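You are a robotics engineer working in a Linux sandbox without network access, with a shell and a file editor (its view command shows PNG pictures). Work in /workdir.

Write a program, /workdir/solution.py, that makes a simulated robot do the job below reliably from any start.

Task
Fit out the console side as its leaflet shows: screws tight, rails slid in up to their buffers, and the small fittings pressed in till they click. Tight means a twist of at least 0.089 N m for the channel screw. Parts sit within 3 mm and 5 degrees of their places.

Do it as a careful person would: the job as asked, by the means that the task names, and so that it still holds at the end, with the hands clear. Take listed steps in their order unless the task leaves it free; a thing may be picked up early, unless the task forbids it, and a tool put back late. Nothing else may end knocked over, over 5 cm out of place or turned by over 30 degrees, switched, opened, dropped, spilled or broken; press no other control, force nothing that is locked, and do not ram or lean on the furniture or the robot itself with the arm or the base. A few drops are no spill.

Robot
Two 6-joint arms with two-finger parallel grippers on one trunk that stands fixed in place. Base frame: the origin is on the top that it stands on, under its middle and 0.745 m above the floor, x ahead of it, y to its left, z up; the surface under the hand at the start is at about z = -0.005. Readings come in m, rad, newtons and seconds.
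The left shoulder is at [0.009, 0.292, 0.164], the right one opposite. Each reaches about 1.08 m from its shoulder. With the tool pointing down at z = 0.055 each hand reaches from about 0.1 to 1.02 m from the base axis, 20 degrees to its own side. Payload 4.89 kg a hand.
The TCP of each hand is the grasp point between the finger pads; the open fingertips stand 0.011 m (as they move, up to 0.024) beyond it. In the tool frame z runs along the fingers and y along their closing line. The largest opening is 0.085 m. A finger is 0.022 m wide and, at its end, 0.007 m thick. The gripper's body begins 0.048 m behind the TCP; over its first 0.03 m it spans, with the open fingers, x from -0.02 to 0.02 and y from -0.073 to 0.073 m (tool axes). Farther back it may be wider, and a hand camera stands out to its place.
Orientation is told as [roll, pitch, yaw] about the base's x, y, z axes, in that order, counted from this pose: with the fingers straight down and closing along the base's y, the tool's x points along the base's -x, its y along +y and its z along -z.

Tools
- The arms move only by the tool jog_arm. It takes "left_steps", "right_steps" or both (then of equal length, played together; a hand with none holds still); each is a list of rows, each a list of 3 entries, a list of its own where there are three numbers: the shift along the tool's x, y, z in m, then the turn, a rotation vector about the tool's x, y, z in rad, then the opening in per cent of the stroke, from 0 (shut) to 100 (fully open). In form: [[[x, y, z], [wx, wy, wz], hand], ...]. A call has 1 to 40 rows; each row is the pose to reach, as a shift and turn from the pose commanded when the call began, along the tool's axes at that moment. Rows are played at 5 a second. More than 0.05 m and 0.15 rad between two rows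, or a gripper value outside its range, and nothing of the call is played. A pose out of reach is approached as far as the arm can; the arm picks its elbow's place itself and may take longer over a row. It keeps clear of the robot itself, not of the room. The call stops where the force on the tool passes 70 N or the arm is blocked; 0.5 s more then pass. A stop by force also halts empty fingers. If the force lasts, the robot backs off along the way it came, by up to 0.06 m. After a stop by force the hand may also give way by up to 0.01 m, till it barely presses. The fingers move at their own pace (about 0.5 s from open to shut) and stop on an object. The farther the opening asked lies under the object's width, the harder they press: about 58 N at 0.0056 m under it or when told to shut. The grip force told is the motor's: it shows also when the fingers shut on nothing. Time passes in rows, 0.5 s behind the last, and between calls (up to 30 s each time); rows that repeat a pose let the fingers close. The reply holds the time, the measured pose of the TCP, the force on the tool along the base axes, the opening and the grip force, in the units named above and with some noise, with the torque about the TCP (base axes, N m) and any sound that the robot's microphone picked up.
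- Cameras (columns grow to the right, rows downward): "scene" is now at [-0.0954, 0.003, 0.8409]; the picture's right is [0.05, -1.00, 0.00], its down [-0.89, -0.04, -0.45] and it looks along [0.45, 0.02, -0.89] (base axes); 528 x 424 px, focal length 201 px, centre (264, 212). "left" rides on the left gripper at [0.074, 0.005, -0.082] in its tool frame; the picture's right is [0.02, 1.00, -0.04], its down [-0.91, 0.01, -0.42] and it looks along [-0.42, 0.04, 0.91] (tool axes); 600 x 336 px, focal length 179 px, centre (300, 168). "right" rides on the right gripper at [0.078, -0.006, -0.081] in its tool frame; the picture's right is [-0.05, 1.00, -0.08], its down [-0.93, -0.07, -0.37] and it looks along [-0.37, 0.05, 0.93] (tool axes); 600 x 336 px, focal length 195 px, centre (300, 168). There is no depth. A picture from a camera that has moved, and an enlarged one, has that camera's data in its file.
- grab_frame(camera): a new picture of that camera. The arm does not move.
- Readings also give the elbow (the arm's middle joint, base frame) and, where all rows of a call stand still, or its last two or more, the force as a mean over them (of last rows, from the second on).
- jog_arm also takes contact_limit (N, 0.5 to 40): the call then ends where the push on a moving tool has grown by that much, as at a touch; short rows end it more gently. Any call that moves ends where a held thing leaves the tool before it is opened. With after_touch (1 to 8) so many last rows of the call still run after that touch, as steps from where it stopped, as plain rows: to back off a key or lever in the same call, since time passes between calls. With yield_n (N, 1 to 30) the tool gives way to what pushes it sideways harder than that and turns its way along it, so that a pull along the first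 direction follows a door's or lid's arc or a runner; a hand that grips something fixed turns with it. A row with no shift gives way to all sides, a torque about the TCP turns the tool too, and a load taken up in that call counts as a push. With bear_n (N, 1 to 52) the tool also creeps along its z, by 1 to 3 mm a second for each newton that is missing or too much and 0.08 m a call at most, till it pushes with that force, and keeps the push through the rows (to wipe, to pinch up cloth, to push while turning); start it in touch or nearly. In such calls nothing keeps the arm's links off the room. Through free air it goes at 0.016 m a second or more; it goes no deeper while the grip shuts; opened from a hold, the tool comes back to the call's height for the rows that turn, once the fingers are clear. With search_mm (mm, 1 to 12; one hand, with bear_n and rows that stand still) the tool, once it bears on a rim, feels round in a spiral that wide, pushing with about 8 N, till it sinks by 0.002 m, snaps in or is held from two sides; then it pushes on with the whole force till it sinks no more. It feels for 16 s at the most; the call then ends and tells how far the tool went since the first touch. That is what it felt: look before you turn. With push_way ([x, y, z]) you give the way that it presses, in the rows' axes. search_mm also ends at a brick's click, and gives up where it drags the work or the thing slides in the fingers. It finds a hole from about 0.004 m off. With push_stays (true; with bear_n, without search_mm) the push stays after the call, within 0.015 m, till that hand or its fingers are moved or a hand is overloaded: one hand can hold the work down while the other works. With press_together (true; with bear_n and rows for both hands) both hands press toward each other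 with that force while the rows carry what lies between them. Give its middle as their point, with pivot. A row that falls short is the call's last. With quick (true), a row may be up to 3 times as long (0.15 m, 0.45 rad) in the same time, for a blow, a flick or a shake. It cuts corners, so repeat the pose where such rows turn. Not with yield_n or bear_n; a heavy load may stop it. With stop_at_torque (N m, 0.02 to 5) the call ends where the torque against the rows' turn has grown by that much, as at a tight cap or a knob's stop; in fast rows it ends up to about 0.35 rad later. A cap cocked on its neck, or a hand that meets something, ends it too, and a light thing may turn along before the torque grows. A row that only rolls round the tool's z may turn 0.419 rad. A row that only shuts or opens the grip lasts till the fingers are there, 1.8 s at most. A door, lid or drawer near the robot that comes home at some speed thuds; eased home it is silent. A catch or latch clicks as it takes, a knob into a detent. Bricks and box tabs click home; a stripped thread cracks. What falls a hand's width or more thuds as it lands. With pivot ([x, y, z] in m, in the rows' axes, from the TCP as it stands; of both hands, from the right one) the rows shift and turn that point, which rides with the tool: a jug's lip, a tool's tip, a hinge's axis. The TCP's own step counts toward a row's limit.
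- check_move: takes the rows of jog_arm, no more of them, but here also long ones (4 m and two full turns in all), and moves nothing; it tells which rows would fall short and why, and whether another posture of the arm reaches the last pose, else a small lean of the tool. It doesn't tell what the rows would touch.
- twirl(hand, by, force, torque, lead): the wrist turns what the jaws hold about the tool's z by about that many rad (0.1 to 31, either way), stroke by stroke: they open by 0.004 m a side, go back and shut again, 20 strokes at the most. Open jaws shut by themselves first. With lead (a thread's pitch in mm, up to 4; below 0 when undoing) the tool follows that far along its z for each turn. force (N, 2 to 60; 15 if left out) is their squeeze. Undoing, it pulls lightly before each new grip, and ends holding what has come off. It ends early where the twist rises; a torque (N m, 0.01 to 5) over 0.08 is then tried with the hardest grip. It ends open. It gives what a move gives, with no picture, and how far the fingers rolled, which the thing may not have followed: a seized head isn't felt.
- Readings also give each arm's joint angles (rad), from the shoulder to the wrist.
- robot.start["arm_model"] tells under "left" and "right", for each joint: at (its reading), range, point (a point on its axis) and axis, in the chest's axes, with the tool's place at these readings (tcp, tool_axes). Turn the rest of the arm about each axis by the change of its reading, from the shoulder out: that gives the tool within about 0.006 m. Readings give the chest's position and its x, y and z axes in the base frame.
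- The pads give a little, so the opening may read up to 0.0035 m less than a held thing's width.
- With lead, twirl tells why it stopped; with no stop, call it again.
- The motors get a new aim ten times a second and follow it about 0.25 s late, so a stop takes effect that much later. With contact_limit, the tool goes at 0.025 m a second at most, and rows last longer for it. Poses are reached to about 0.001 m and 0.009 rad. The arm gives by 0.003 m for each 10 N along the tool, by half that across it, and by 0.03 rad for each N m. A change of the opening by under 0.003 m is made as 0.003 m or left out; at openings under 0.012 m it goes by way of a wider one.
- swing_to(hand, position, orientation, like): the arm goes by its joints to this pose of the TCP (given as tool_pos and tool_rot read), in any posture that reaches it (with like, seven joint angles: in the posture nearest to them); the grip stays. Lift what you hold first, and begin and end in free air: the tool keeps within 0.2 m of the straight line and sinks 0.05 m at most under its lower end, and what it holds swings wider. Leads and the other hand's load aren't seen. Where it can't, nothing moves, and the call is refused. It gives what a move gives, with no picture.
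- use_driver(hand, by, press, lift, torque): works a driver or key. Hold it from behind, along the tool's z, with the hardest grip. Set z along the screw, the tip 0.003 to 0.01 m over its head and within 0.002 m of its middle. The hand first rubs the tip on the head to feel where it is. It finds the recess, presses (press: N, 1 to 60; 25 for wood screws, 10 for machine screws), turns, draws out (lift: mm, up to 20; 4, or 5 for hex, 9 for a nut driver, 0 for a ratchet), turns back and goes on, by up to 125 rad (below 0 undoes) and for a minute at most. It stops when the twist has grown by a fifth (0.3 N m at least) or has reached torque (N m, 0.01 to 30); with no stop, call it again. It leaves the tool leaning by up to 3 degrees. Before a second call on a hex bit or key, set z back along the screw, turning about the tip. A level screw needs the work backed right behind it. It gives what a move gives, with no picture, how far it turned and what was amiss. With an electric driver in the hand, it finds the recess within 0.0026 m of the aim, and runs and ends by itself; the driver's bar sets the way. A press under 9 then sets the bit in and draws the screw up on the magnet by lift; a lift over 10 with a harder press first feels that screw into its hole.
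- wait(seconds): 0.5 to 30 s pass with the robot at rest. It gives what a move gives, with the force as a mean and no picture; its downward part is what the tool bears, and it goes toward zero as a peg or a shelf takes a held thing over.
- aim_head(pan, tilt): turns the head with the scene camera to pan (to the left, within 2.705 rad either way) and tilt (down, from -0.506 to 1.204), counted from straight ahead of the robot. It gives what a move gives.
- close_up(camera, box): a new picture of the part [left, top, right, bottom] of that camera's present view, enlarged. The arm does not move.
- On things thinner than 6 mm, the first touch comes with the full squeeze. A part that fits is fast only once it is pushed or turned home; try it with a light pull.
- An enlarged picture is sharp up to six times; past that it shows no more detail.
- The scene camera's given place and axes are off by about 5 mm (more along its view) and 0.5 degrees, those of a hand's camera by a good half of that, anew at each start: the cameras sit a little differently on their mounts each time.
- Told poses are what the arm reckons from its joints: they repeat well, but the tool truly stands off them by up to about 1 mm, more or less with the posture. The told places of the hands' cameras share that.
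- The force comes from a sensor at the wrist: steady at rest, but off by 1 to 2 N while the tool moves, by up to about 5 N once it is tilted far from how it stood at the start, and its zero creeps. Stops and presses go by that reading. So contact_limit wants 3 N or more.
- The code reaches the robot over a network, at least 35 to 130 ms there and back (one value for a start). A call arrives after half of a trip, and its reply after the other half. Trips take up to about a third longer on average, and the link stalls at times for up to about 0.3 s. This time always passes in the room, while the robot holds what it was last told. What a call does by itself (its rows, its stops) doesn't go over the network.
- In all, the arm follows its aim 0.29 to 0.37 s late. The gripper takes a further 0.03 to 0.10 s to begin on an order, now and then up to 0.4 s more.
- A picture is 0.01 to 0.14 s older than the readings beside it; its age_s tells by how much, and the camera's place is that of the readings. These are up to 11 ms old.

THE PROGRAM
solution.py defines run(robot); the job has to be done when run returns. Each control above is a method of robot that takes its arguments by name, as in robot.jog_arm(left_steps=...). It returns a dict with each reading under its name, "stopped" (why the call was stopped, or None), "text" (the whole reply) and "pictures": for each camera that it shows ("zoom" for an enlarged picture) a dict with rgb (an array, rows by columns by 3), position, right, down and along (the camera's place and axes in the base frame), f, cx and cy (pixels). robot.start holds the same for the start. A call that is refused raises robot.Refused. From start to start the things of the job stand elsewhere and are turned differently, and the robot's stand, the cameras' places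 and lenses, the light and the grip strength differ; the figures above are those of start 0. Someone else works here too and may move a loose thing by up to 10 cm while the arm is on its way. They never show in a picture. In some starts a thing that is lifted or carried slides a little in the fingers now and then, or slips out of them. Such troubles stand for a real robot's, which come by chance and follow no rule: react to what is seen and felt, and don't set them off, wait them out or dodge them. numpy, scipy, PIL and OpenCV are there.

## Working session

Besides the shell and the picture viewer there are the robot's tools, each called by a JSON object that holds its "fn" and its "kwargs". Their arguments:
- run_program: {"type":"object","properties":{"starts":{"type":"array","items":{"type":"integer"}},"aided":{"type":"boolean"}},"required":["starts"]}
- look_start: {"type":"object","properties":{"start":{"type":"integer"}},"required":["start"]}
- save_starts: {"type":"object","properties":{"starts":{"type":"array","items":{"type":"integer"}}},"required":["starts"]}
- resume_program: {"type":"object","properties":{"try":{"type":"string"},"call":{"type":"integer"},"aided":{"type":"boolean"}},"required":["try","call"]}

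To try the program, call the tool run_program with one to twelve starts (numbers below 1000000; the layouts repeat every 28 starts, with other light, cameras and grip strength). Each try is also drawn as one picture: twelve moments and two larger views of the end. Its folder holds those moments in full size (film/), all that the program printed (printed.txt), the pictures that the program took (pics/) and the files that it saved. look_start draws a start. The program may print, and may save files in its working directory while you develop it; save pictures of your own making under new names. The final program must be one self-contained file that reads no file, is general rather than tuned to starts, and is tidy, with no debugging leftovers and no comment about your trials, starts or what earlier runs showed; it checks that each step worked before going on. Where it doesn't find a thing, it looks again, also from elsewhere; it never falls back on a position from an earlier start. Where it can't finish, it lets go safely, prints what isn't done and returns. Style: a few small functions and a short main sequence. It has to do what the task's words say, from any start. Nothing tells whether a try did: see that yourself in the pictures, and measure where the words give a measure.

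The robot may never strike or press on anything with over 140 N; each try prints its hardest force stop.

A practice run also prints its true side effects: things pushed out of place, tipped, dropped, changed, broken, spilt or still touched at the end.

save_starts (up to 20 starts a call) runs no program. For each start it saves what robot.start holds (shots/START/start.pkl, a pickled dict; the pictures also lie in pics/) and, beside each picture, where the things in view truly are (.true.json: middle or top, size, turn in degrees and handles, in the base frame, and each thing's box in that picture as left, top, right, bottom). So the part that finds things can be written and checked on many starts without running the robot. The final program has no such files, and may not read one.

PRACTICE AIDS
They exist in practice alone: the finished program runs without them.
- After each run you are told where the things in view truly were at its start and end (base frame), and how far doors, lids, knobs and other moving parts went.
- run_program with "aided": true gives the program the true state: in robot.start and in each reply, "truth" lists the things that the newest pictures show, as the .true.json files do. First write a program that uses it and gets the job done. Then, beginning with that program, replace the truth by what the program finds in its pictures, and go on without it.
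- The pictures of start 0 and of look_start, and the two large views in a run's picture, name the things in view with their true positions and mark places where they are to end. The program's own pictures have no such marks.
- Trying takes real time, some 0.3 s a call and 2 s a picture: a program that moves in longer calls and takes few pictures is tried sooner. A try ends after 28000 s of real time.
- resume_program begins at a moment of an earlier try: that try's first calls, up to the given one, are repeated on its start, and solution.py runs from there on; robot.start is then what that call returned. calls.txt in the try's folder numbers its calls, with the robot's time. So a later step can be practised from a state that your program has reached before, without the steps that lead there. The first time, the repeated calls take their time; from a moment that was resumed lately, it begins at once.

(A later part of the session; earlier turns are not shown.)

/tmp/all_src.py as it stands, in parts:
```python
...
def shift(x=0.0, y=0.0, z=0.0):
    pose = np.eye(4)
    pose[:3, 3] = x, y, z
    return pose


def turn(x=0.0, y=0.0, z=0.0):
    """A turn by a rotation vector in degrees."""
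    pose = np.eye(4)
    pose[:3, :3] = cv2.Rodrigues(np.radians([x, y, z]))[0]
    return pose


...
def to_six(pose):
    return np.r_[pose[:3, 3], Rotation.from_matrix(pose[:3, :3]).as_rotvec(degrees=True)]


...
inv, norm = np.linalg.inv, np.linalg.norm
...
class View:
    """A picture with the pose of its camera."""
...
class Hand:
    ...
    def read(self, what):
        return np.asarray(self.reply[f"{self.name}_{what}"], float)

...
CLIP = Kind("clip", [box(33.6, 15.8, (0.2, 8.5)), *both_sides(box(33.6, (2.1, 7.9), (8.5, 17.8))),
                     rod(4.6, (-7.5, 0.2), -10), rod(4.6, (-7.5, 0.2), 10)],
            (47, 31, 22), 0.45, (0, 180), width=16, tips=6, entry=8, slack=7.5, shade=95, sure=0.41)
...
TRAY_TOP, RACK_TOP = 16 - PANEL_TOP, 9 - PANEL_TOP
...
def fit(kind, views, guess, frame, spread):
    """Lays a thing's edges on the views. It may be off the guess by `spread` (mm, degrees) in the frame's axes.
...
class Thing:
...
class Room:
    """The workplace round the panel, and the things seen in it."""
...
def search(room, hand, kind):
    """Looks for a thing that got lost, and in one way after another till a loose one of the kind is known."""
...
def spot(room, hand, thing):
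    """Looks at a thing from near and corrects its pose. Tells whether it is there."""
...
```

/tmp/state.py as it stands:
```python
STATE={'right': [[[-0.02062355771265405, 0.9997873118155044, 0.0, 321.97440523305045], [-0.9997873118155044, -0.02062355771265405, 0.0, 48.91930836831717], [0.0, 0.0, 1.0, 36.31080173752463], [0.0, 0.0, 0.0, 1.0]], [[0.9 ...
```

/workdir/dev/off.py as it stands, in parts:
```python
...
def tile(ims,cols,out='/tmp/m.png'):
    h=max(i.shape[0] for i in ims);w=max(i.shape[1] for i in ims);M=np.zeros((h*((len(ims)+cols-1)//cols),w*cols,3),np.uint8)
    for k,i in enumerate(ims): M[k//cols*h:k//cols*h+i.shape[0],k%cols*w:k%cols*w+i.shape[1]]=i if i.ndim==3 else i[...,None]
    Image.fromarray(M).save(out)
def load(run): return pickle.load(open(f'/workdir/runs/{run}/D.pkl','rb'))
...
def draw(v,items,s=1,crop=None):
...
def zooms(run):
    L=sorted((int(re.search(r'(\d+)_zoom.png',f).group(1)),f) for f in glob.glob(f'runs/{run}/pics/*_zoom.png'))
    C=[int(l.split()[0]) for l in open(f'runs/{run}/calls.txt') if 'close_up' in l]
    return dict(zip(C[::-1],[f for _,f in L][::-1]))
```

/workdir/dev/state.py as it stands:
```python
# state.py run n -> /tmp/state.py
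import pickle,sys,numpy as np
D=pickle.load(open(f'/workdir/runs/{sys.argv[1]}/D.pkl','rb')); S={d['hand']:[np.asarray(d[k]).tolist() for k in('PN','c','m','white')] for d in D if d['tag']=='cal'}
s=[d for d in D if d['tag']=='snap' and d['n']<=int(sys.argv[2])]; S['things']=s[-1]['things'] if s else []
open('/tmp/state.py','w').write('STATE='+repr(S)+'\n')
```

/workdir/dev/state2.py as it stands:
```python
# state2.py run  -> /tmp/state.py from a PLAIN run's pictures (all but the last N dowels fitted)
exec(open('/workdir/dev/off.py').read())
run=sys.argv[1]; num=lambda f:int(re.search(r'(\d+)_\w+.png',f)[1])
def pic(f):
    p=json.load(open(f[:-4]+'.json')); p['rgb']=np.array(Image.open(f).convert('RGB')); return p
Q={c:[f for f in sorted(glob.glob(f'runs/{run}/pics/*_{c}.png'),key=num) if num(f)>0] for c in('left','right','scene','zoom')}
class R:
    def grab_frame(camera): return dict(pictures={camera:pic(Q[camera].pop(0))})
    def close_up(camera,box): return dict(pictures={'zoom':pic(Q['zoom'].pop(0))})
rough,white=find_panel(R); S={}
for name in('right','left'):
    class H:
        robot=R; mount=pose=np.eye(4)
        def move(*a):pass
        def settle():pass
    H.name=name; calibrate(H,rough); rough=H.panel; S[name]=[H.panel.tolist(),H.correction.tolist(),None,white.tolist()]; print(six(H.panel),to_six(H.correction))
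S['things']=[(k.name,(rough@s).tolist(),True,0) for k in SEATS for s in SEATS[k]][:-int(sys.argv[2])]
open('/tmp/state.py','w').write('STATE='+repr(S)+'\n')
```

{"fn": "run_program", "kwargs": {"starts": [626,627,628,629,630,631,632,633]}}

```text
start 626: the program ran to its end; ended at 1301 s after 858 calls; force stops 0; side effects: none; picture: runs/086_start626/film.png
truly, at the start (base frame, m): runner channel middle [0.223, 0.373, 0.012], turned -102.0 degrees; runner rail middle [0.395, 0.355, 0.021], turned -90.0 degrees; runner channel middle [0.328, 0.355, 0.012], turned -95.0 degrees; runner rail middle [0.503, 0.328, 0.017], turned -95.0 degrees; runner buffer middle [0.286, -0.196, 0.025], turned -95.0 degrees; release catch middle [0.312, -0.239, 0.02], turned -96.0 degrees; panel clip middle [0.262, -0.295, 0.02], turned -6.0 degrees; runner buffer middle [0.267, -0.246, 0.025], turned -90.0 degrees; release catch middle [0.303, -0.329, 0.02], turned -96.0 degrees; panel clip middle [0.256, -0.359, 0.02], turned -6.0 degrees; electric cross screwdriver middle [0.453, -0.353, 0.158], turned -117.0 degrees; way bar (green end pushed in: it drives in; red: o middle [0.449, -0.351, 0.107], slid to 0.005 (shut -0.005, open 0.005); cross screwdriver middle [0.493, -0.279, 0.1], turned -117.0 degrees; electric cross screwdriver shaft middle [0.454, -0.353, 0.054], turned to 0.1 degrees (shut 0.0, open 360.0); console side leaflet middle [0.623, 0.132, 0.131], turned -98.0 degrees; console side middle [0.319, 0.031, 0.032], turned -96.0 degrees
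truly, at the end (base frame, m): runner channel middle [0.276, 0.056, 0.045], turned -96.0 degrees; runner rail middle [0.276, 0.065, 0.056], turned -95.0 degrees; runner channel middle [0.365, 0.048, 0.045], turned -96.0 degrees; runner rail middle [0.365, 0.057, 0.056], turned -96.0 degrees; runner buffer middle [0.265, -0.056, 0.054], turned -95.0 degrees; release catch middle [0.281, 0.115, 0.06], turned -96.0 degrees; panel clip middle [0.261, -0.095, 0.046], turned 84.0 degrees; runner buffer middle [0.354, -0.065, 0.054], turned -95.0 degrees; release catch middle [0.37, 0.107, 0.06], turned -96.0 degrees; panel clip middle [0.35, -0.104, 0.046], turned 85.0 degrees; fluted dowel middle [0.436, 0.13, 0.043], turned -91.0 degrees; fluted dowel middle [0.425, 0.02, 0.043], turned -100.0 degrees; fluted dowel middle [0.414, -0.089, 0.043], turned -97.0 degrees; console side leaflet middle [0.623, 0.132, 0.131], turned -98.0 degrees; console side middle [0.318, 0.031, 0.032], turned -96.0 degrees; cross screwdriver middle [0.493, -0.279, 0.1], turned -118.0 degrees
truly, parts that move: way bar (green end pushed in: it drives in; red: o slides from -5 (shut) to 5 (open) mm: 5 at the start, 5 to 5 on the way, 5 at the end; electric cross screwdriver shaft turns from 0 (shut) to 360 (open) degrees: 0.1 at the start, -7524.9 to 0.1 on the way, -7524.9 at the end
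The console side is fitted out.

start 627: the program ran to its end; ended at 1322 s after 913 calls; force stops 0; side effects: none; picture: runs/086_start627/film.png
truly, at the start (base frame, m): runner channel middle [0.18, 0.397, 0.01], turned -97.0 degrees; runner rail middle [0.35, 0.411, 0.019], turned -79.0 degrees; runner channel middle [0.272, 0.41, 0.01], turned -84.0 degrees; runner rail middle [0.442, 0.391, 0.019], turned -97.0 degrees; runner buffer middle [0.296, -0.137, 0.023], turned -99.0 degrees; release catch middle [0.32, -0.196, 0.018], turned -90.0 degrees; panel clip middle [0.276, -0.256, 0.018], turned 0.0 degrees; runner buffer middle [0.278, -0.182, 0.023], turned -98.0 degrees; release catch middle [0.32, -0.286, 0.018], turned -90.0 degrees; panel clip middle [0.275, -0.321, 0.018], turned 0.0 degrees; channel screw middle [0.228, -0.166, 0.015], turned -90.0 degrees; channel screw middle [0.228, -0.216, 0.015], turned -90.0 degrees; channel screw middle [0.228, -0.266, 0.015], turned -90.0 degrees; channel screw middle [0.227, -0.316, 0.015], turned -90.0 degrees; fluted dowel middle [0.184, -0.341, 0.016], turned -90.0 degrees; electric cross screwdriver middle [0.52, -0.228, 0.156], turned -106.0 degrees
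truly, at the end (base frame, m): runner channel middle [0.346, 0.094, 0.043], turned -90.0 degrees; runner rail middle [0.255, 0.104, 0.054], turned -90.0 degrees; runner channel middle [0.256, 0.095, 0.043], turned -90.0 degrees; runner rail middle [0.345, 0.104, 0.054], turned -90.0 degrees; runner buffer middle [0.255, -0.018, 0.052], turned -90.0 degrees; release catch middle [0.256, 0.154, 0.059], turned -90.0 degrees; panel clip middle [0.255, -0.057, 0.044], turned 89.0 degrees; runner buffer middle [0.345, -0.019, 0.052], turned -90.0 degrees; release catch middle [0.346, 0.154, 0.059], turned -90.0 degrees; panel clip middle [0.345, -0.058, 0.044], turned 90.0 degrees; channel screw middle [0.257, 0.165, 0.037], turned -142.0 degrees; fluted dowel middle [0.409, 0.183, 0.041], turned -100.0 degrees; fluted dowel middle [0.408, 0.073, 0.041], turned -94.0 degrees; fluted dowel middle [0.407, -0.037, 0.041], turned -89.0 degrees; console side leaflet middle [0.59, 0.162, 0.13], turned -84.0 degrees; console side middle [0.301, 0.073, 0.03], turned -90.0 degrees
truly, parts that move: way bar (green end pushed in: it drives in; red: o slides from -5 (shut) to 5 (open) mm: 5 at the start, 5 to 5 on the way, 5 at the end; electric cross screwdriver shaft turns from 0 (shut) to 360 (open) degrees: -1844.3 at the start, -1844.3 to -1844.3 on the way, -1844.3 at the end
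A fresh attempt with the dowel: the left arm was stopped in row 5 (left hand): the held thing left the tool; the commanded pose is now the measured one.
The console side is fitted out.

start 628: the program ran to its end; ended at 1290 s after 870 calls; force stops 0; side effects: none; picture: runs/086_start628/film.png
truly, at the start (base frame, m): runner channel middle [0.061, 0.21, 0.004], turned -83.0 degrees; runner rail middle [0.224, 0.241, 0.013], turned -79.0 degrees; runner channel middle [0.14, 0.232, 0.004], turned -84.0 degrees; runner rail middle [0.294, 0.264, 0.013], turned -79.0 degrees; runner buffer middle [0.286, -0.294, 0.018], turned -71.0 degrees; release catch middle [0.326, -0.349, 0.012], turned -77.0 degrees; panel clip middle [0.297, -0.417, 0.012], turned 13.0 degrees; runner buffer middle [0.277, -0.335, 0.018], turned -88.0 degrees; release catch middle [0.346, -0.436, 0.012], turned -77.0 degrees; panel clip middle [0.311, -0.48, 0.012], turned 13.0 degrees; channel screw middle [0.263, -0.486, 0.009], turned -77.0 degrees; fluted dowel middle [0.182, -0.325, 0.01], turned -77.0 degrees; electric cross screwdriver middle [0.475, -0.402, 0.15], turned -109.0 degrees; console side leaflet middle [0.489, 0.087, 0.124], turned -74.0 degrees; way bar (green end pushed in: it drives in; red: o middle [0.47, -0.4, 0.099], slid to 0.005 (shut -0.005, open 0.005); cross screwdriver middle [0.503, -0.322, 0.092], turned -109.0 degrees
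truly, at the end (base frame, m): runner channel middle [0.285, -0.059, 0.037], turned -77.0 degrees; runner rail middle [0.282, -0.05, 0.048], turned -77.0 degrees; runner channel middle [0.197, -0.079, 0.037], turned -77.0 degrees; runner rail middle [0.195, -0.07, 0.048], turned -77.0 degrees; runner buffer middle [0.223, -0.189, 0.046], turned -77.0 degrees; release catch middle [0.183, -0.022, 0.053], turned -77.0 degrees; panel clip middle [0.231, -0.227, 0.038], turned 104.0 degrees; runner buffer middle [0.31, -0.169, 0.046], turned -77.0 degrees; release catch middle [0.271, -0.001, 0.053], turned -77.0 degrees; panel clip middle [0.319, -0.207, 0.038], turned 104.0 degrees; channel screw middle [0.181, -0.011, 0.031], turned -114.0 degrees; fluted dowel middle [0.325, 0.042, 0.035], turned -66.0 degrees; fluted dowel middle [0.35, -0.066, 0.036], turned -71.0 degrees; console side leaflet middle [0.489, 0.087, 0.124], turned -74.0 degrees; console side middle [0.246, -0.09, 0.024], turned -77.0 degrees; cross screwdriver middle [0.503, -0.322, 0.092], turned -109.0 degrees
truly, parts that move: way bar (green end pushed in: it drives in; red: o slides from -5 (shut) to 5 (open) mm: 5 at the start, 5 to 5 on the way, 5 at the end; electric cross screwdriver shaft turns from 0 (shut) to 360 (open) degrees: 0.1 at the start, -7580.3 to 0.1 on the way, -7580.3 at the end
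The console side is fitted out.

start 629: the program ran to its end; ended at 1348 s after 866 calls; force stops 0; side effects: none; picture: runs/086_start629/film.png
truly, at the start (base frame, m): runner channel middle [0.19, 0.402, 0.008], turned -100.0 degrees; runner rail middle [0.361, 0.406, 0.018], turned -83.0 degrees; runner channel middle [0.279, 0.4, 0.008], turned -89.0 degrees; runner rail middle [0.448, 0.381, 0.018], turned -103.0 degrees; runner buffer middle [0.273, -0.138, 0.022], turned -103.0 degrees; release catch middle [0.317, -0.2, 0.017], turned -92.0 degrees; panel clip middle [0.271, -0.259, 0.017], turned -2.0 degrees; runner buffer middle [0.273, -0.199, 0.022], turned -92.0 degrees; release catch middle [0.315, -0.29, 0.017], turned -92.0 degrees; panel clip middle [0.27, -0.324, 0.017], turned -2.0 degrees; electric cross screwdriver middle [0.532, -0.249, 0.155], turned -107.0 degrees; console side leaflet middle [0.614, 0.131, 0.128], turned -92.0 degrees; way bar (green end pushed in: it drives in; red: o middle [0.528, -0.247, 0.104], slid to 0.005 (shut -0.005, open 0.005); cross screwdriver middle [0.558, -0.169, 0.097], turned -107.0 degrees; electric cross screwdriver shaft middle [0.533, -0.249, 0.051], turned to 0.1 degrees (shut 0.0, open 360.0); tool block middle [0.546, -0.208, 0.031], turned -107.0 degrees
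truly, at the end (base frame, m): runner channel middle [0.349, 0.089, 0.041], turned -91.0 degrees; runner rail middle [0.35, 0.099, 0.053], turned -92.0 degrees; runner channel middle [0.26, 0.092, 0.041], turned -91.0 degrees; runner rail middle [0.259, 0.101, 0.053], turned -91.0 degrees; runner buffer middle [0.257, -0.021, 0.051], turned -92.0 degrees; release catch middle [0.261, 0.151, 0.057], turned -91.0 degrees; panel clip middle [0.255, -0.06, 0.043], turned 88.0 degrees; runner buffer middle [0.346, -0.024, 0.051], turned -92.0 degrees; release catch middle [0.351, 0.149, 0.057], turned -91.0 degrees; panel clip middle [0.345, -0.062, 0.043], turned 88.0 degrees; channel screw middle [0.261, 0.162, 0.036], turned -145.0 degrees; fluted dowel middle [0.414, 0.177, 0.04], turned -87.0 degrees; fluted dowel middle [0.411, 0.067, 0.04], turned -96.0 degrees; fluted dowel middle [0.408, -0.043, 0.04], turned -92.0 degrees; console side leaflet middle [0.614, 0.131, 0.128], turned -92.0 degrees; console side middle [0.304, 0.07, 0.029], turned -91.0 degrees
truly, parts that move: way bar (green end pushed in: it drives in; red: o slides from -5 (shut) to 5 (open) mm: 5 at the start, 5 to 5 on the way, 5 at the end; electric cross screwdriver shaft turns from 0 (shut) to 360 (open) degrees: 0.1 at the start, -7540.9 to 0.1 on the way, -7540.9 at the end
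The console side is fitted out.

start 630: the program ran to its end; ended at 1379 s after 911 calls; force stops 0; side effects: none; picture: runs/086_start630/film.png
truly, at the start (base frame, m): runner channel middle [0.222, 0.368, 0.007], turned -106.0 degrees; runner rail middle [0.415, 0.408, 0.016], turned -83.0 degrees; runner channel middle [0.324, 0.379, 0.007], turned -99.0 degrees; runner rail middle [0.471, 0.423, 0.016], turned -82.0 degrees; runner buffer middle [0.376, -0.172, 0.021], turned -96.0 degrees; release catch middle [0.397, -0.218, 0.015], turned -87.0 degrees; panel clip middle [0.356, -0.28, 0.015], turned 3.0 degrees; runner buffer middle [0.358, -0.204, 0.021], turned -95.0 degrees; release catch middle [0.401, -0.308, 0.015], turned -87.0 degrees; panel clip middle [0.359, -0.345, 0.015], turned 3.0 degrees; fluted dowel middle [0.259, -0.17, 0.013], turned -87.0 degrees; fluted dowel middle [0.261, -0.21, 0.013], turned -87.0 degrees; fluted dowel middle [0.263, -0.25, 0.013], turned -87.0 degrees; fluted dowel middle [0.265, -0.29, 0.013], turned -87.0 degrees; fluted dowel middle [0.267, -0.33, 0.013], turned -87.0 degrees; electric cross screwdriver middle [0.557, -0.291, 0.153], turned -97.0 degrees
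truly, at the end (base frame, m): runner channel middle [0.407, 0.074, 0.04], turned -87.0 degrees; runner rail middle [0.316, 0.079, 0.052], turned -87.0 degrees; runner channel middle [0.317, 0.07, 0.04], turned -87.0 degrees; runner rail middle [0.406, 0.083, 0.052], turned -87.0 degrees; runner buffer middle [0.323, -0.043, 0.049], turned -88.0 degrees; release catch middle [0.313, 0.129, 0.056], turned -87.0 degrees; panel clip middle [0.325, -0.082, 0.041], turned 93.0 degrees; runner buffer middle [0.412, -0.038, 0.049], turned -87.0 degrees; release catch middle [0.403, 0.133, 0.056], turned -88.0 degrees; panel clip middle [0.415, -0.078, 0.041], turned 93.0 degrees; fluted dowel middle [0.464, 0.166, 0.038], turned -116.0 degrees; fluted dowel middle [0.47, 0.056, 0.038], turned -86.0 degrees; fluted dowel middle [0.475, -0.053, 0.038], turned 108.0 degrees; console side leaflet middle [0.653, 0.186, 0.127], turned -90.0 degrees; console side middle [0.363, 0.051, 0.027], turned -87.0 degrees; cross screwdriver middle [0.567, -0.208, 0.095], turned -96.0 degrees
truly, parts that move: way bar (green end pushed in: it drives in; red: o slides from -5 (shut) to 5 (open) mm: 5 at the start, 5 to 5 on the way, 5 at the end; electric cross screwdriver shaft turns from 0 (shut) to 360 (open) degrees: 0.1 at the start, -7723.2 to 0.1 on the way, -7723.2 at the end
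A fresh attempt with the dowel: the left arm was stopped in row 11 (left hand): the held thing left the tool; the commanded pose is now the measured one.
The console side is fitted out.

start 631: the program ran to its end; ended at 3551 s after 2325 calls; force stops 0; side effects: none; picture: runs/086_start631/film.png
truly, at the start (base frame, m): runner channel middle [0.135, 0.233, 0.004], turned -65.0 degrees; runner rail middle [0.304, 0.28, 0.014], turned -83.0 degrees; runner channel middle [0.217, 0.26, 0.004], turned -71.0 degrees; runner rail middle [0.386, 0.286, 0.014], turned -86.0 degrees; runner buffer middle [0.366, -0.267, 0.018], turned -101.0 degrees; release catch middle [0.39, -0.322, 0.013], turned -79.0 degrees; panel clip middle [0.358, -0.39, 0.013], turned 11.0 degrees; runner buffer middle [0.334, -0.304, 0.018], turned -73.0 degrees; release catch middle [0.407, -0.41, 0.013], turned -79.0 degrees; panel clip middle [0.371, -0.453, 0.013], turned 11.0 degrees; console side leaflet middle [0.591, 0.039, 0.124], turned -72.0 degrees; console side middle [0.318, -0.061, 0.025], turned -79.0 degrees; cross screwdriver middle [0.608, -0.267, 0.093], turned -115.0 degrees; electric cross screwdriver middle [0.572, -0.343, 0.151], turned -115.0 degrees; way bar (green end pushed in: it drives in; red: o middle [0.568, -0.341, 0.1], slid to 0.005 (shut -0.005, open 0.005); tool block middle [0.591, -0.305, 0.027], turned -115.0 degrees
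truly, at the end (base frame, m): runner channel middle [0.358, -0.032, 0.037], turned -79.0 degrees; runner rail middle [0.268, -0.041, 0.049], turned -79.0 degrees; runner channel middle [0.27, -0.05, 0.037], turned -79.0 degrees; runner rail middle [0.356, -0.023, 0.049], turned -79.0 degrees; runner buffer middle [0.291, -0.161, 0.047], turned -79.0 degrees; release catch middle [0.258, 0.008, 0.053], turned -79.0 degrees; panel clip middle [0.299, -0.198, 0.039], turned 101.0 degrees; runner buffer middle [0.38, -0.143, 0.047], turned -79.0 degrees; release catch middle [0.346, 0.026, 0.053], turned -79.0 degrees; panel clip middle [0.371, -0.453, 0.013], turned 11.0 degrees; channel screw middle [0.256, 0.019, 0.032], turned -117.0 degrees; fluted dowel middle [0.247, -0.294, 0.011], turned -79.0 degrees; electric cross screwdriver middle [0.575, -0.344, 0.15], turned -115.0 degrees; cross screwdriver middle [0.608, -0.267, 0.093], turned -115.0 degrees; tool block middle [0.591, -0.305, 0.027], turned -115.0 degrees; console side middle [0.318, -0.061, 0.025], turned -79.0 degrees
truly, parts that move: way bar (green end pushed in: it drives in; red: o slides from -5 (shut) to 5 (open) mm: 5 at the start, 5 to 5 on the way, 5 at the end; electric cross screwdriver shaft turns from 0 (shut) to 360 (open) degrees: 0.1 at the start, -7702.9 to 0.1 on the way, -7702.9 at the end
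A fresh attempt with the channel: the left arm was stopped in row 4 (left hand): the held thing left the tool; the commanded pose is now the measured one.
A fresh attempt with the clip: the clip cannot be gripped.
A fresh attempt with the clip: the clip cannot be gripped.
A fresh attempt with the clip: the clip cannot be gripped.
A fresh attempt with the clip: the clip cannot be gripped.
A fresh attempt with the clip: the clip cannot be gripped.
A fresh attempt with the clip: the clip cannot be gripped.
Stopped: the clip cannot be gripped. Not done: the fitting of each clip, dowel.

start 632: the program ran to its end; ended at 1215 s after 809 calls; force stops 0; side effects: none; picture: runs/086_start632/film.png
truly, at the start (base frame, m): runner channel middle [0.174, 0.233, 0.003], turned -77.0 degrees; runner rail middle [0.362, 0.282, 0.013], turned -82.0 degrees; runner channel middle [0.251, 0.244, 0.003], turned -78.0 degrees; runner rail middle [0.426, 0.256, 0.013], turned -83.0 degrees; runner buffer middle [0.349, -0.292, 0.017], turned -92.0 degrees; release catch middle [0.384, -0.35, 0.012], turned -84.0 degrees; panel clip middle [0.347, -0.414, 0.012], turned 6.0 degrees; runner buffer middle [0.328, -0.34, 0.017], turned -85.0 degrees; release catch middle [0.394, -0.439, 0.012], turned -84.0 degrees; panel clip middle [0.354, -0.479, 0.012], turned 6.0 degrees; channel screw middle [0.289, -0.33, 0.009], turned -84.0 degrees; channel screw middle [0.295, -0.38, 0.009], turned -84.0 degrees; channel screw middle [0.3, -0.43, 0.009], turned -84.0 degrees; channel screw middle [0.306, -0.479, 0.009], turned -84.0 degrees; fluted dowel middle [0.244, -0.31, 0.01], turned -84.0 degrees; fluted dowel middle [0.248, -0.35, 0.01], turned -84.0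 degrees
truly, at the end (base frame, m): runner channel middle [0.377, -0.058, 0.036], turned -84.0 degrees; runner rail middle [0.375, -0.049, 0.048], turned -84.0 degrees; runner channel middle [0.287, -0.068, 0.036], turned -84.0 degrees; runner rail middle [0.286, -0.059, 0.048], turned -84.0 degrees; runner buffer middle [0.3, -0.181, 0.046], turned -83.0 degrees; release catch middle [0.28, -0.009, 0.052], turned -84.0 degrees; panel clip middle [0.304, -0.219, 0.038], turned 97.0 degrees; runner buffer middle [0.389, -0.17, 0.046], turned -83.0 degrees; release catch middle [0.369, 0.001, 0.052], turned -84.0 degrees; panel clip middle [0.393, -0.209, 0.038], turned 96.0 degrees; channel screw middle [0.279, 0.002, 0.031], turned -124.0 degrees; fluted dowel middle [0.428, 0.037, 0.035], turned -79.0 degrees; fluted dowel middle [0.44, -0.072, 0.035], turned -82.0 degrees; console side leaflet middle [0.587, 0.047, 0.123], turned -84.0 degrees; console side middle [0.334, -0.084, 0.024], turned -84.0 degrees; cross screwdriver middle [0.519, -0.343, 0.092], turned -101.0 degrees
truly, parts that move: way bar (green end pushed in: it drives in; red: o slides from -5 (shut) to 5 (open) mm: 5 at the start, 5 to 5 on the way, 5 at the end; electric cross screwdriver shaft turns from 0 (shut) to 360 (open) degrees: 0.1 at the start, -7598.1 to 0.1 on the way, -7598.1 at the end
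The console side is fitted out.

start 633: the program ran to its end; ended at 1352 s after 926 calls; force stops 0; side effects: none; picture: runs/086_start633/film.png
truly, at the start (base frame, m): runner channel middle [0.196, 0.392, 0.003], turned -87.0 degrees; runner rail middle [0.341, 0.396, 0.012], turned -88.0 degrees; runner channel middle [0.275, 0.398, 0.003], turned -90.0 degrees; runner rail middle [0.422, 0.396, 0.012], turned -80.0 degrees; runner buffer middle [0.305, -0.142, 0.017], turned -87.0 degrees; release catch middle [0.324, -0.204, 0.011], turned -89.0 degrees; panel clip middle [0.281, -0.264, 0.011], turned 1.0 degrees; runner buffer middle [0.283, -0.188, 0.017], turned -131.0 degrees; release catch middle [0.325, -0.294, 0.011], turned -89.0 degrees; panel clip middle [0.282, -0.329, 0.011], turned 1.0 degrees; channel screw middle [0.231, -0.175, 0.008], turned -89.0 degrees; channel screw middle [0.232, -0.225, 0.008], turned -89.0 degrees; electric cross screwdriver middle [0.462, -0.302, 0.149], turned -75.0 degrees; console side leaflet middle [0.593, 0.1, 0.123], turned -85.0 degrees; way bar (green end pushed in: it drives in; red: o middle [0.457, -0.303, 0.099], slid to 0.005 (shut -0.005, open 0.005); cross screwdriver middle [0.441, -0.22, 0.091], turned -75.0 degrees
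truly, at the end (base frame, m): runner channel middle [0.343, 0.088, 0.036], turned -89.0 degrees; runner rail middle [0.253, 0.096, 0.048], turned -89.0 degrees; runner channel middle [0.254, 0.087, 0.036], turned -89.0 degrees; runner rail middle [0.343, 0.098, 0.048], turned -89.0 degrees; runner buffer middle [0.255, -0.026, 0.046], turned -89.0 degrees; release catch middle [0.252, 0.146, 0.052], turned -89.0 degrees; panel clip middle [0.256, -0.065, 0.038], turned 91.0 degrees; runner buffer middle [0.345, -0.025, 0.046], turned -89.0 degrees; release catch middle [0.342, 0.148, 0.052], turned -89.0 degrees; panel clip middle [0.346, -0.064, 0.038], turned 91.0 degrees; channel screw middle [0.252, 0.157, 0.031], turned -141.0 degrees; fluted dowel middle [0.404, 0.178, 0.035], turned -102.0 degrees; fluted dowel middle [0.406, 0.068, 0.035], turned -89.0 degrees; fluted dowel middle [0.407, -0.042, 0.034], turned -86.0 degrees; console side leaflet middle [0.593, 0.1, 0.123], turned -85.0 degrees; console side middle [0.299, 0.066, 0.023], turned -89.0 degrees
truly, parts that move: way bar (green end pushed in: it drives in; red: o slides from -5 (shut) to 5 (open) mm: 5 at the start, 5 to 5 on the way, 5 at the end
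A fresh attempt with the rail: the left arm was stopped in row 4 (left hand): the held thing left the tool; the commanded pose is now the measured one.
The console side is fitted out.
```

```bash
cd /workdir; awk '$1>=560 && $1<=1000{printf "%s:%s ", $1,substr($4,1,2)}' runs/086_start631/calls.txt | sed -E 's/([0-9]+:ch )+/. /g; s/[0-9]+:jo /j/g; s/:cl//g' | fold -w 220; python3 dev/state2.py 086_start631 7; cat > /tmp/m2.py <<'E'
import glob,re,sys,numpy as np
from PIL import Image, ImageDraw
run='086_start631'
L=sorted((int(re.search(r'(\d+)_zoom.png',f).group(1)),f) for f in glob.glob(f'runs/{run}/pics/*_zoom.png'))
C=[int(l.split()[0]) for l in open(f'runs/{run}/calls.txt') if 'close_up' in l]
Z=dict(zip(C[::-1],[f for _,f in L][::-1]))
ims=[]
for n in [n for n in C if n>=int(sys.argv[1])][:42]:
    im=Image.open(Z[n]).convert('RGB').resize((214,120)); ImageDraw.Draw(im).text((2,2),str(n),fill=(0,255,0)); ims.append(np.array(im))
Image.fromarray(np.vstack([np.hstack(ims[i:i+7]) for i in range(0,42,7)])).save('/tmp/m2.png')
E
python3 /tmp/m2.py 620
```

```text
560 . j563 j. jjjjj. j574 . jj578 . j581 . j584 585 . j. j591 j593 j. j599 j. j605 j607 j. j611 . j614 . j617 . j620 . j623 . j626 . j629 . j. j635 j. j641 j643 j. j649 j. j653 . j656 . j659 . j662 . j665 . j668 . j671 .
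 j674 . j677 . j680 . j683 . j686 . j. j692 j. j698 j700 j. j706 j. j712 j. jj719 j721 j. j725 . j728 . j731 . j734 . j737 . j740 . j743 . j746 . j749 . j752 . j755 . j758 . j. j764 j766:wa j. j772 j774 j. j780 j. j786 j
. j792 j794 j. j798 . j801 . j804 . j807 . j810 . j813 . j816 . j819 . j822 . j825 . j828 . j831 . j. j837 j. j843 j845 j. j851 j. j857 j. j863 j865 j. j869 . j872 . j875 . j878 . j881 . j884 . j887 . j890 . j893 . j896 
. j899 . j902 . j. j908 j910 jjj. j. j918 jjjjjjj. jjjjjjjj. j. j940 j. j946 j. j950 . j953 . j956 . j959 . j962 . j965 . j968 . j971 . j974 . j977 . j980 . j983 . j986 . j989 . j992 . j. [318.92 -60.9   33.55   0.     0.   -78.97] [-1.04 -1.32  2.52  0.1   0.08 -0.32]
[318.58 -60.8   33.23   0.     0.   -78.83] [ 3.21 -2.02 -0.97  0.21 -0.06 -0.16]
```

View /tmp/m2.png

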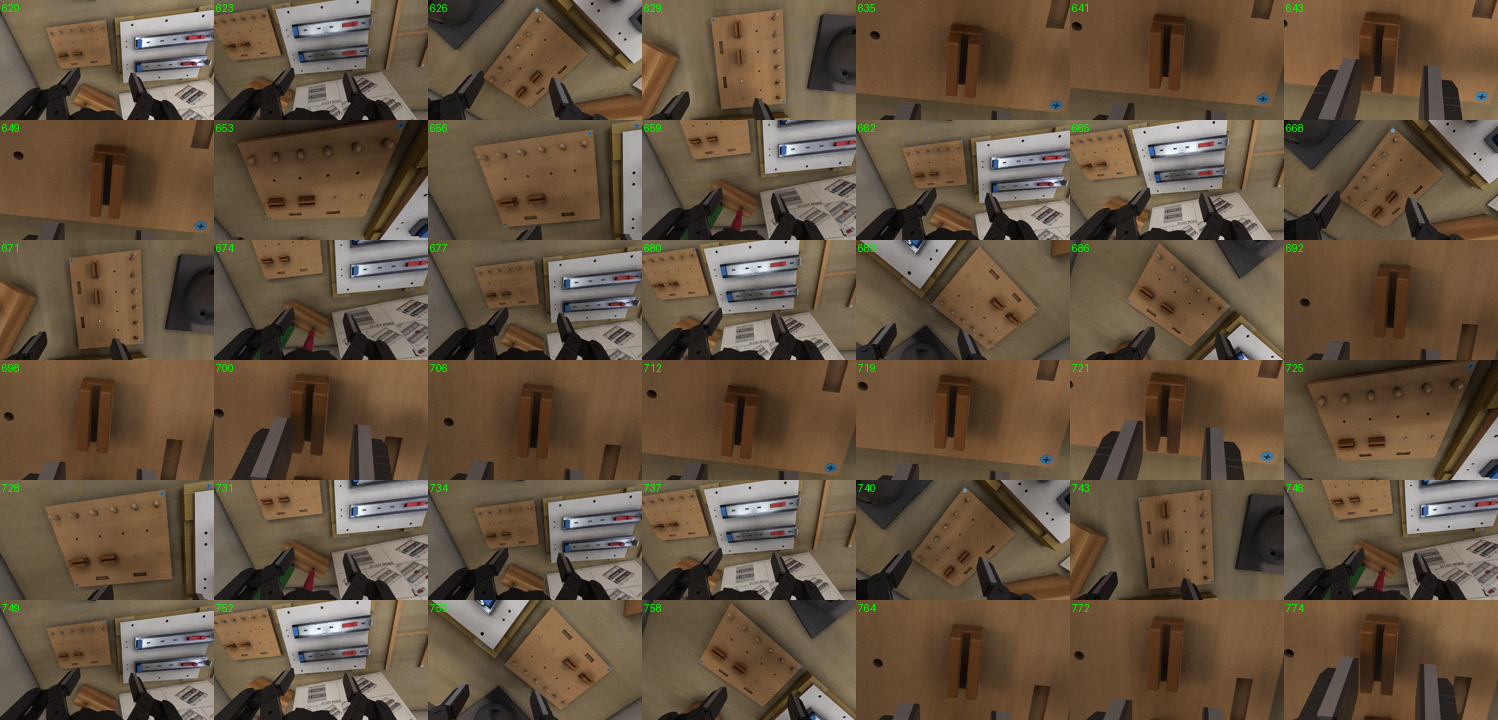

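```bash
cd /workdir && grep -n "^CLIP" -A5 src/c_parts.py; grep -n "^class Kind" -A50 src/c_parts.py; sed -n 1,150p src/d_sight.py
```

```text
90:CLIP = Kind("clip", [box(33.6, 15.8, (0.2, 8.5)), *both_sides(box(33.6, (2.1, 7.9), (8.5, 17.8))),
91-                     rod(4.6, (-7.5, 0.2), -10), rod(4.6, (-7.5, 0.2), 10)],
92-            (47, 31, 22), 0.45, (0, 180), width=16, tips=6, entry=8, slack=7.5, shade=95, sure=0.41)
93-DOWEL = Kind("dowel", [np.vstack([rod(7.9, (12, z)), rod(6.2, (end,))]) for z, end in ((1, 0), (29, 30))],
94-             (43, 34, 23), 0.38, ROUND, width=8, tips=18, entry=12, sunk=12, slack=8.5)
95-DRIVER = Kind("driver", [np.vstack([box(x, y, (112, 219.5)) for x, y in ((40.4, 22), (38, 31), (31, 38), (22, 40.4))]),
36:class Kind:
37-    """A kind of thing, made of convex solids. Its frame has z up and x along it; the fingers close along y."""
38-    name: str
39-    solids: list
40-    tint: tuple  # its shares of red, green and blue under white light, in per cent; None where it mirrors
41-    plain: float  # the clearness of its edges in plain view
42-    turns: tuple = (0,)  # the turns about z that leave it as it is
43-    width: float = 0.0  # between the fingers
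44-    tips: float = 0.0  # the level of the fingertips
45-    spots: tuple = (0,)  # where along x it may be held, the best first
46-    entry: float = 0.0  # how far it goes into its seat
47-    sunk: float = 0.0  # how far its origin lies under the top of the tray
48-    slack: float = 6.0  # how far its tint may be off, at the least
49-    shade: float = 999.0  # the brightness that it stays under
50-    sure: float = PLAIN  # the clearness from which it counts as found; less where nothing else has its colour
51-    leans: tuple = (0, 10, -10, 20, -20, 30, -30, 38, -38, 45, -45)  # of the tool that holds it
52-
53-    def __post_init__(self):
54-        corners = np.vstack(self.solids)
55-        self.bounds = corners.min(0), corners.max(0)
56-        self.corners = corners[ConvexHull(corners).vertices]
57-        self.middle = np.mean(self.bounds, axis=0)
58-        self.size = norm(np.ptp(corners, axis=0))
59-        self.end_for_end = shift(*self.middle) @ turn(y=180) @ shift(*-self.middle)
60-        self.long = np.ptp(corners[:, 0]) > 100
61-        self.boxes = [(solid.min(0), solid.max(0)) for solid in self.solids if np.ptp(solid[:, 2]) > 0.3]
62-        self.planes = [planes_of(solid) for solid in self.solids]
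63-        self.marks = [k for k, solid in enumerate(self.solids) if np.ptp(solid[:, 2]) < 0.3]
64-        edges = np.array([point for solid in self.solids for point in edge_points(solid)])
65-        self.outline = np.vstack([edges[::6, 0], np.linspace(0, self.middle, 10)])  # to keep clear when carried
66-        crosswise = abs(edges[:, 1, np.ptp(corners, axis=0).argmax()]) < 0.9
67-        self.edges = np.repeat(edges, 1 + 2 * crosswise * (np.ptp(corners, axis=0).max() > 100), axis=0)
68-
69-
70-def both_sides(*solids):
71-    return [solid * (1, side, 1) for solid in solids for side in (1, -1)]
72-
73-
74-ROUND = tuple(range(0, 360, 15))
75-CHANNEL = Kind("channel", [box(250, 45, (0, 2.5)), box((122.5, 125), 45, (0, 13.5)), rod(4.6, (2.5, 10), 113),
76-                           rod(5, (2.4, 2.6), -70), rod(5, (2.4, 2.6), 45),
77-                           *both_sides(box(250, (20, 22.5), (0, 13.5)), box((-125, 103), (16, 22.5), (11, 13.5)),
78-                                       box((-110, -9), (10.5, 13), (2.4, 2.6)), box((0, 101), (10.5, 13), (2.4, 2.6)))],
79-               (30, 32, 38), 0.3, width=45, tips=3, spots=(10, 30, 50, 70, 85, 100, -20), entry=6)
80-RAIL = Kind("rail", [box(228, 27, (7.5, 12.3)), box((-114, -111.5), 20, (12.3, 26)), box((-65, -35), 7.5, (12.2, 12.4)),
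81-                     *(box((x - 5.5, x + 5.5), 4.2, (12.2, 12.4)) for x in (-94, 6, 46, 91)),
82-                     np.vstack([box((-114, 102), 38, (0, 7.5)), box((113, 114), 30, (2, 5.5))[4:]])],
83-            (32, 33, 35), 0.45, width=38, tips=1, spots=(-15, -35, -55, 5))
84-SCREW = Kind("screw", [rod(8.8, (12.2, 15.7)), rod(4.6, (0.3, 6)), rod(4.6, (6, 12.2)), rod(5.6, (15.6, 15.8))],
85-             (20, 33, 47), 0.33, ROUND, width=9, tips=10, entry=2.5, sunk=6)
86-BUFFER = Kind("buffer", [box(15.3, 25.7, (0.4, 20.6))],


# ---------------------------------------------------------------- finding things in pictures

WOOD = (40, 33, 27)
COLOURS = np.float32([1, 1, 1, 0])  # sums the colours among the layers


def finger_solids(tool, opening):
    half, tip = opening / 2 + 0.3, tip_reach(opening)
    solids = both_sides(box(22, (half, half + 6), (tip - 37, tip)),
                        box(15, (half + 6, half + 13), (tip - 40, tip - 7)),
                        np.vstack([box(38, (half + 1, half + 20), (tip - 45, tip - 38)),
                                   box(40, (6, 70), (-90, tip - 75))]))
    return [planes_of(solid) @ inv(tool) for solid in solids + [box(60, 80, (-130, -72))]]


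def tint_of(rgb):
    return 100 * (rgb + 1) / (rgb + 1).sum(-1, keepdims=True)


def likeness(kind, rgb):
    """How well each pixel has the kind's tint, from 0 to 1."""
    if not kind.tint:
        return np.ones_like(rgb[..., 0])
    slack = max(kind.slack, 0.55 * norm(np.subtract(kind.tint, WOOD)))
    miss = ((tint_of(rgb) - np.float32(kind.tint)) ** 2).sum(-1) / np.float32(slack ** 2)
    return 1 / (1 + miss ** 3 + (rgb.mean(-1) / kind.shade) ** 6)


def first_hits(solids, eye, rays):
    """For each ray: how far it gets, and the solid and the face's normal that it meets there."""
    depth, index, normal = np.full(len(rays), 1e6), np.full(len(rays), -1), np.zeros((len(rays), 3))
    for k, planes in enumerate(solids):
        slope = rays @ planes[:, :3].T + 1e-12
        ways = -(planes[:, :3] @ eye + planes[:, 3]) / slope
        ways_in = np.where(slope < 0, ways, -np.inf)
        way_in = ways_in.max(1)
        hit = (way_in > 0) & (way_in < np.minimum(depth, np.where(slope > 0, ways, np.inf).min(1)))
        depth[hit], index[hit], normal[hit] = way_in[hit], k, planes[ways_in.argmax(1)[hit], :3]
    return depth, index, normal


@functools.lru_cache(maxsize=40)
def layers(view, kind, blur):
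    """A view's colours, made vivid, and their likeness to the kind's."""
    vivid = 2 * view.rgb - view.rgb.mean(2, keepdims=True)
    return cv2.GaussianBlur(np.dstack([vivid, likeness(kind, cv2.GaussianBlur(view.rgb, (0, 0), 0.8))]), (0, 0), blur)


class Trace:
    """The edges that a thing should show in a view, to be laid against the picture at a scale in mm."""

    def __init__(self, kind, pose, view, scale):
        eye, (points, tangents) = apply(inv(pose), view.pose[:3, 3]), kind.edges.transpose(1, 0, 2)
        distance = norm(points - eye, axis=1)
        across = np.cross(points - eye, tangents)
        across /= norm(across, axis=1, keepdims=True)
        solids = kind.planes + [planes @ pose for planes in view.screens]
        depth, index, normal = map(np.array, zip(*(
            first_hits(solids, eye, (points + way * across - eye) / distance[:, None]) for way in (0.12, -0.12))))
        on_thing = (index >= 0) & (index < len(kind.planes))
        edge = (((normal[0] * normal[1]).sum(1) < 0.8) | (abs(depth[0] - depth[1]) > 2)
                | (np.isin(index, kind.marks).sum(0) == 1))
        seen = (edge & on_thing.any(0) & (abs(depth.min(0) - distance) < 2)
                & view.shows(view.project(apply(pose, points)), 3))
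        self.view, self.points, self.across = view, points[seen], across[seen]
        self.bare = np.mean((index.min(0) < len(kind.planes)) | (depth.min(0) > distance - 2))
        self.inside = (1.0 * on_thing[0] - on_thing[1])[seen]  # 1 or -1 on the outline, by the side the thing is on
        step = 2 ** max(0, round(5 * np.log2(scale * view.f / distance.mean())) / 5)
        self.scale = step * distance.mean() / view.f
        offsets = view.project(apply(pose, self.points + self.across)) - view.project(apply(pose, self.points))
        self.offsets = step * offsets / norm(offsets, axis=1, keepdims=True)
        self.image = layers(view, kind, 0.6 * step)
        if kind is DOWEL:  # its tint tells nothing on a wooden ground
            self.inside *= 1 - np.percentile(self.image[::8, ::8, 3], 70)

    def evidence(self, poses):
        """For each pose and edge point: how plain the edge is there, and how well the tint ends there."""
        pixels = self.view.project(self.points @ poses[:, :3, :3].transpose(0, 2, 1) + poses[:, None, :3, 3])
        a, b = (self.view.sample(self.image, pixels + way * self.offsets) for way in (1, -1))
        contrast = abs(a - b) @ COLOURS / ((a + b) @ COLOURS + 90)
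        return contrast / (contrast + 0.08), (a - b)[..., 3] * self.inside


def fit(kind, views, guess, frame, spread):
    """Lays a thing's edges on the views. It may be off the guess by `spread` (mm, degrees) in the frame's axes.

    Gives its pose, and how clearly it shows there: about 1 where it is in plain view.
    """
    free = np.diag(spread)[np.flatnonzero(spread)]

    def poses(errors):
        six = errors @ free
        moves = np.tile(np.eye(4), (len(six), 1, 1))
        moves[:, :3, 3], moves[:, :3, :3] = six[:, :3], Rotation.from_rotvec(six[:, 3:], degrees=True).as_matrix()
        return frame @ moves @ inv(frame) @ guess

    def best_of(errors):
        scores = np.hstack([sum(trace.evidence(poses(errors))) for trace in traces]).mean(1)
        return errors[np.argmax(scores - 0.004 * (errors ** 2).sum(1) - (abs(errors) > 2.5).sum(1))]

    error, units = np.zeros(len(free)), np.eye(len(free))
    reach = max(0.8, min(max(spread[:3]), 0.3 * np.median(np.ptp(kind.bounds, axis=0)), 30))
    for scale in np.geomspace(reach, 0.35, 5):
        pose = poses(error[None])[0]
        traces = [trace for trace in (Trace(kind, pose, view, scale) for view in views) if len(trace.points) > 8]
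        if not traces:
            return guess, 0.0
        if scale == reach:
            error = best_of(np.random.default_rng(0).normal(0, 0.7, (400, len(free))))
        slopes = np.vstack([np.transpose([((apply(inv(pose) @ moved, trace.points) - trace.points) * trace.across).sum(1)
                                          for moved in poses(error + 0.01 * units)]) / trace.scale
                            for trace in traces]) / 0.01
        for way in 2 * list(np.linalg.svd(slopes, full_matrices=False)[2]):
            step = min(0.1, 0.25 / (abs(slopes @ way).max() + 1e-6))
            error = best_of(error + np.arange(-20, 21)[:, None] * step * way)
    pose = poses(error[None])[0]
    return pose, clearness(traces, pose) / kind.plain


def clearest(results):
    return max(results, key=lambda result: result[1], default=(None, 0.0))


def refit(kind, views, guess, frame, near, far, pitches=(0,)):
    """A fit within the spread `near`, unless one within the spread `far` round one of the pitches is much clearer."""
    close = clearest(fit(kind, views, guess, frame, np.multiply(near, share)) for share in (0.35, 1))
    wide = clearest(fit(kind, views, frame @ turn(y=pitch) @ inv(frame) @ guess, frame, far) for pitch in pitches)
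    if wide[1] < close[1] + 0.1:
        return close
    return clearest([wide, fit(kind, views, wide[0], frame, np.multiply(far, 0.4))])


def clearness(traces, pose):
    """How much better the edges lie on the pictures at this pose than a little beside it."""
    gains = []
    for trace in traces:
        beside = [shift(*6 * trace.scale * trace.view.pose[:3, :2] @ (np.cos(a), np.sin(a)))
                  for a in np.arange(8) * np.pi / 4]
        edges, tints = trace.evidence(np.array([np.eye(4)] + beside) @ pose)
        inner = trace.view.project(apply(pose, 0.7 * trace.points + 0.3 * trace.points.mean(0)))
        tinted = min(1.0, 1.5 * trace.view.sample(trace.image, inner)[:, 3].mean())
        gains.append(tinted * min(1.0, 3 * trace.bare) * ((edges + tints)[0] - np.median((edges + tints)[1:], axis=0)))
    return float(np.concatenate(gains).mean())


def standing_out(rgb):
    """How much each pixel differs from those round it, from 0 to 1."""
    ground = cv2.medianBlur(np.clip(rgb, 0, 255).astype(np.uint8), 41).astype(np.float32)
```

```bash
cd /workdir && cat > /tmp/t631.py <<'E'
exec(open('/workdir/dev/off.py').read()); exec(open('/tmp/state.py').read())
Z=zooms('086_start631'); PN,corr,_,white=STATE['left']; PN=np.array(PN); corr=np.array(corr); white=np.array(white)
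room=Room(PN)
def pic(f):
    p=json.load(open(f[:-4]+'.json')); p['rgb']=np.array(Image.open(f).convert('RGB')); return p
class H:
    def __init__(s,n): s.n=n
    def look(s,*a): return View(pic(Z[s.n]),corr,white)
z=PN[2,3]+TRAY_TOP-CLIP.sunk
A=shift(358,-390,z)@turn(z=-79); B=shift(371,-453,z)@turn(z=-79)
ims=[]
for n,T in ((635,B),(641,B),(649,B),(692,A),(698,A),(706,A),(712,B),(764,A)):
    t=Thing(CLIP,T); v=room.look(H(n),None)
    near=fit(CLIP,[v],T,T,(1,1,0,0,0,1)); s=spot(room,H(n),t); far=fit(CLIP,[v],t.pose,t.pose,(.3,.3,0,0,0,.3))
    print(n,s,to_six(inv(T)@t.pose)[[0,1,5]],'%.2f'%far[1],'near',to_six(inv(T)@near[0])[[0,1,5]],'%.2f'%near[1])
    ims+=[draw(v,[(CLIP,near[0])],crop=(230,300)),draw(v,[(CLIP,t.pose)],crop=(230,300))]
tile(ims[:12],6)
E
time python3 /tmp/t631.py
```

```text
635 True [4.57 5.61 0.32] 0.53 near [ 0.02  0.22 -0.69] 0.27
641 True [4.4  5.87 0.7 ] 0.47 near [0.04 0.05 0.29] 0.44
649 True [4.35 6.04 0.39] 0.55 near [-0.24  0.62 -0.73] 0.30
692 True [2.22 6.62 0.22] 0.53 near [-0.65  0.95  0.14] 0.33
698 True [-0.36  0.8   0.24] 0.62 near [-0.35  0.86  0.2 ] 0.62
706 True [2.3  6.43 0.17] 0.52 near [-0.62  0.49 -0.87] 0.34
712 True [4.49 6.05 0.84] 0.55 near [-0.31  0.25  0.54] 0.39
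764 True [2.26 6.49 0.03] 0.54 near [-0.72  0.31 -1.24] 0.36
real	0m5.594s
user	0m5.659s
sys	0m0.063s
```

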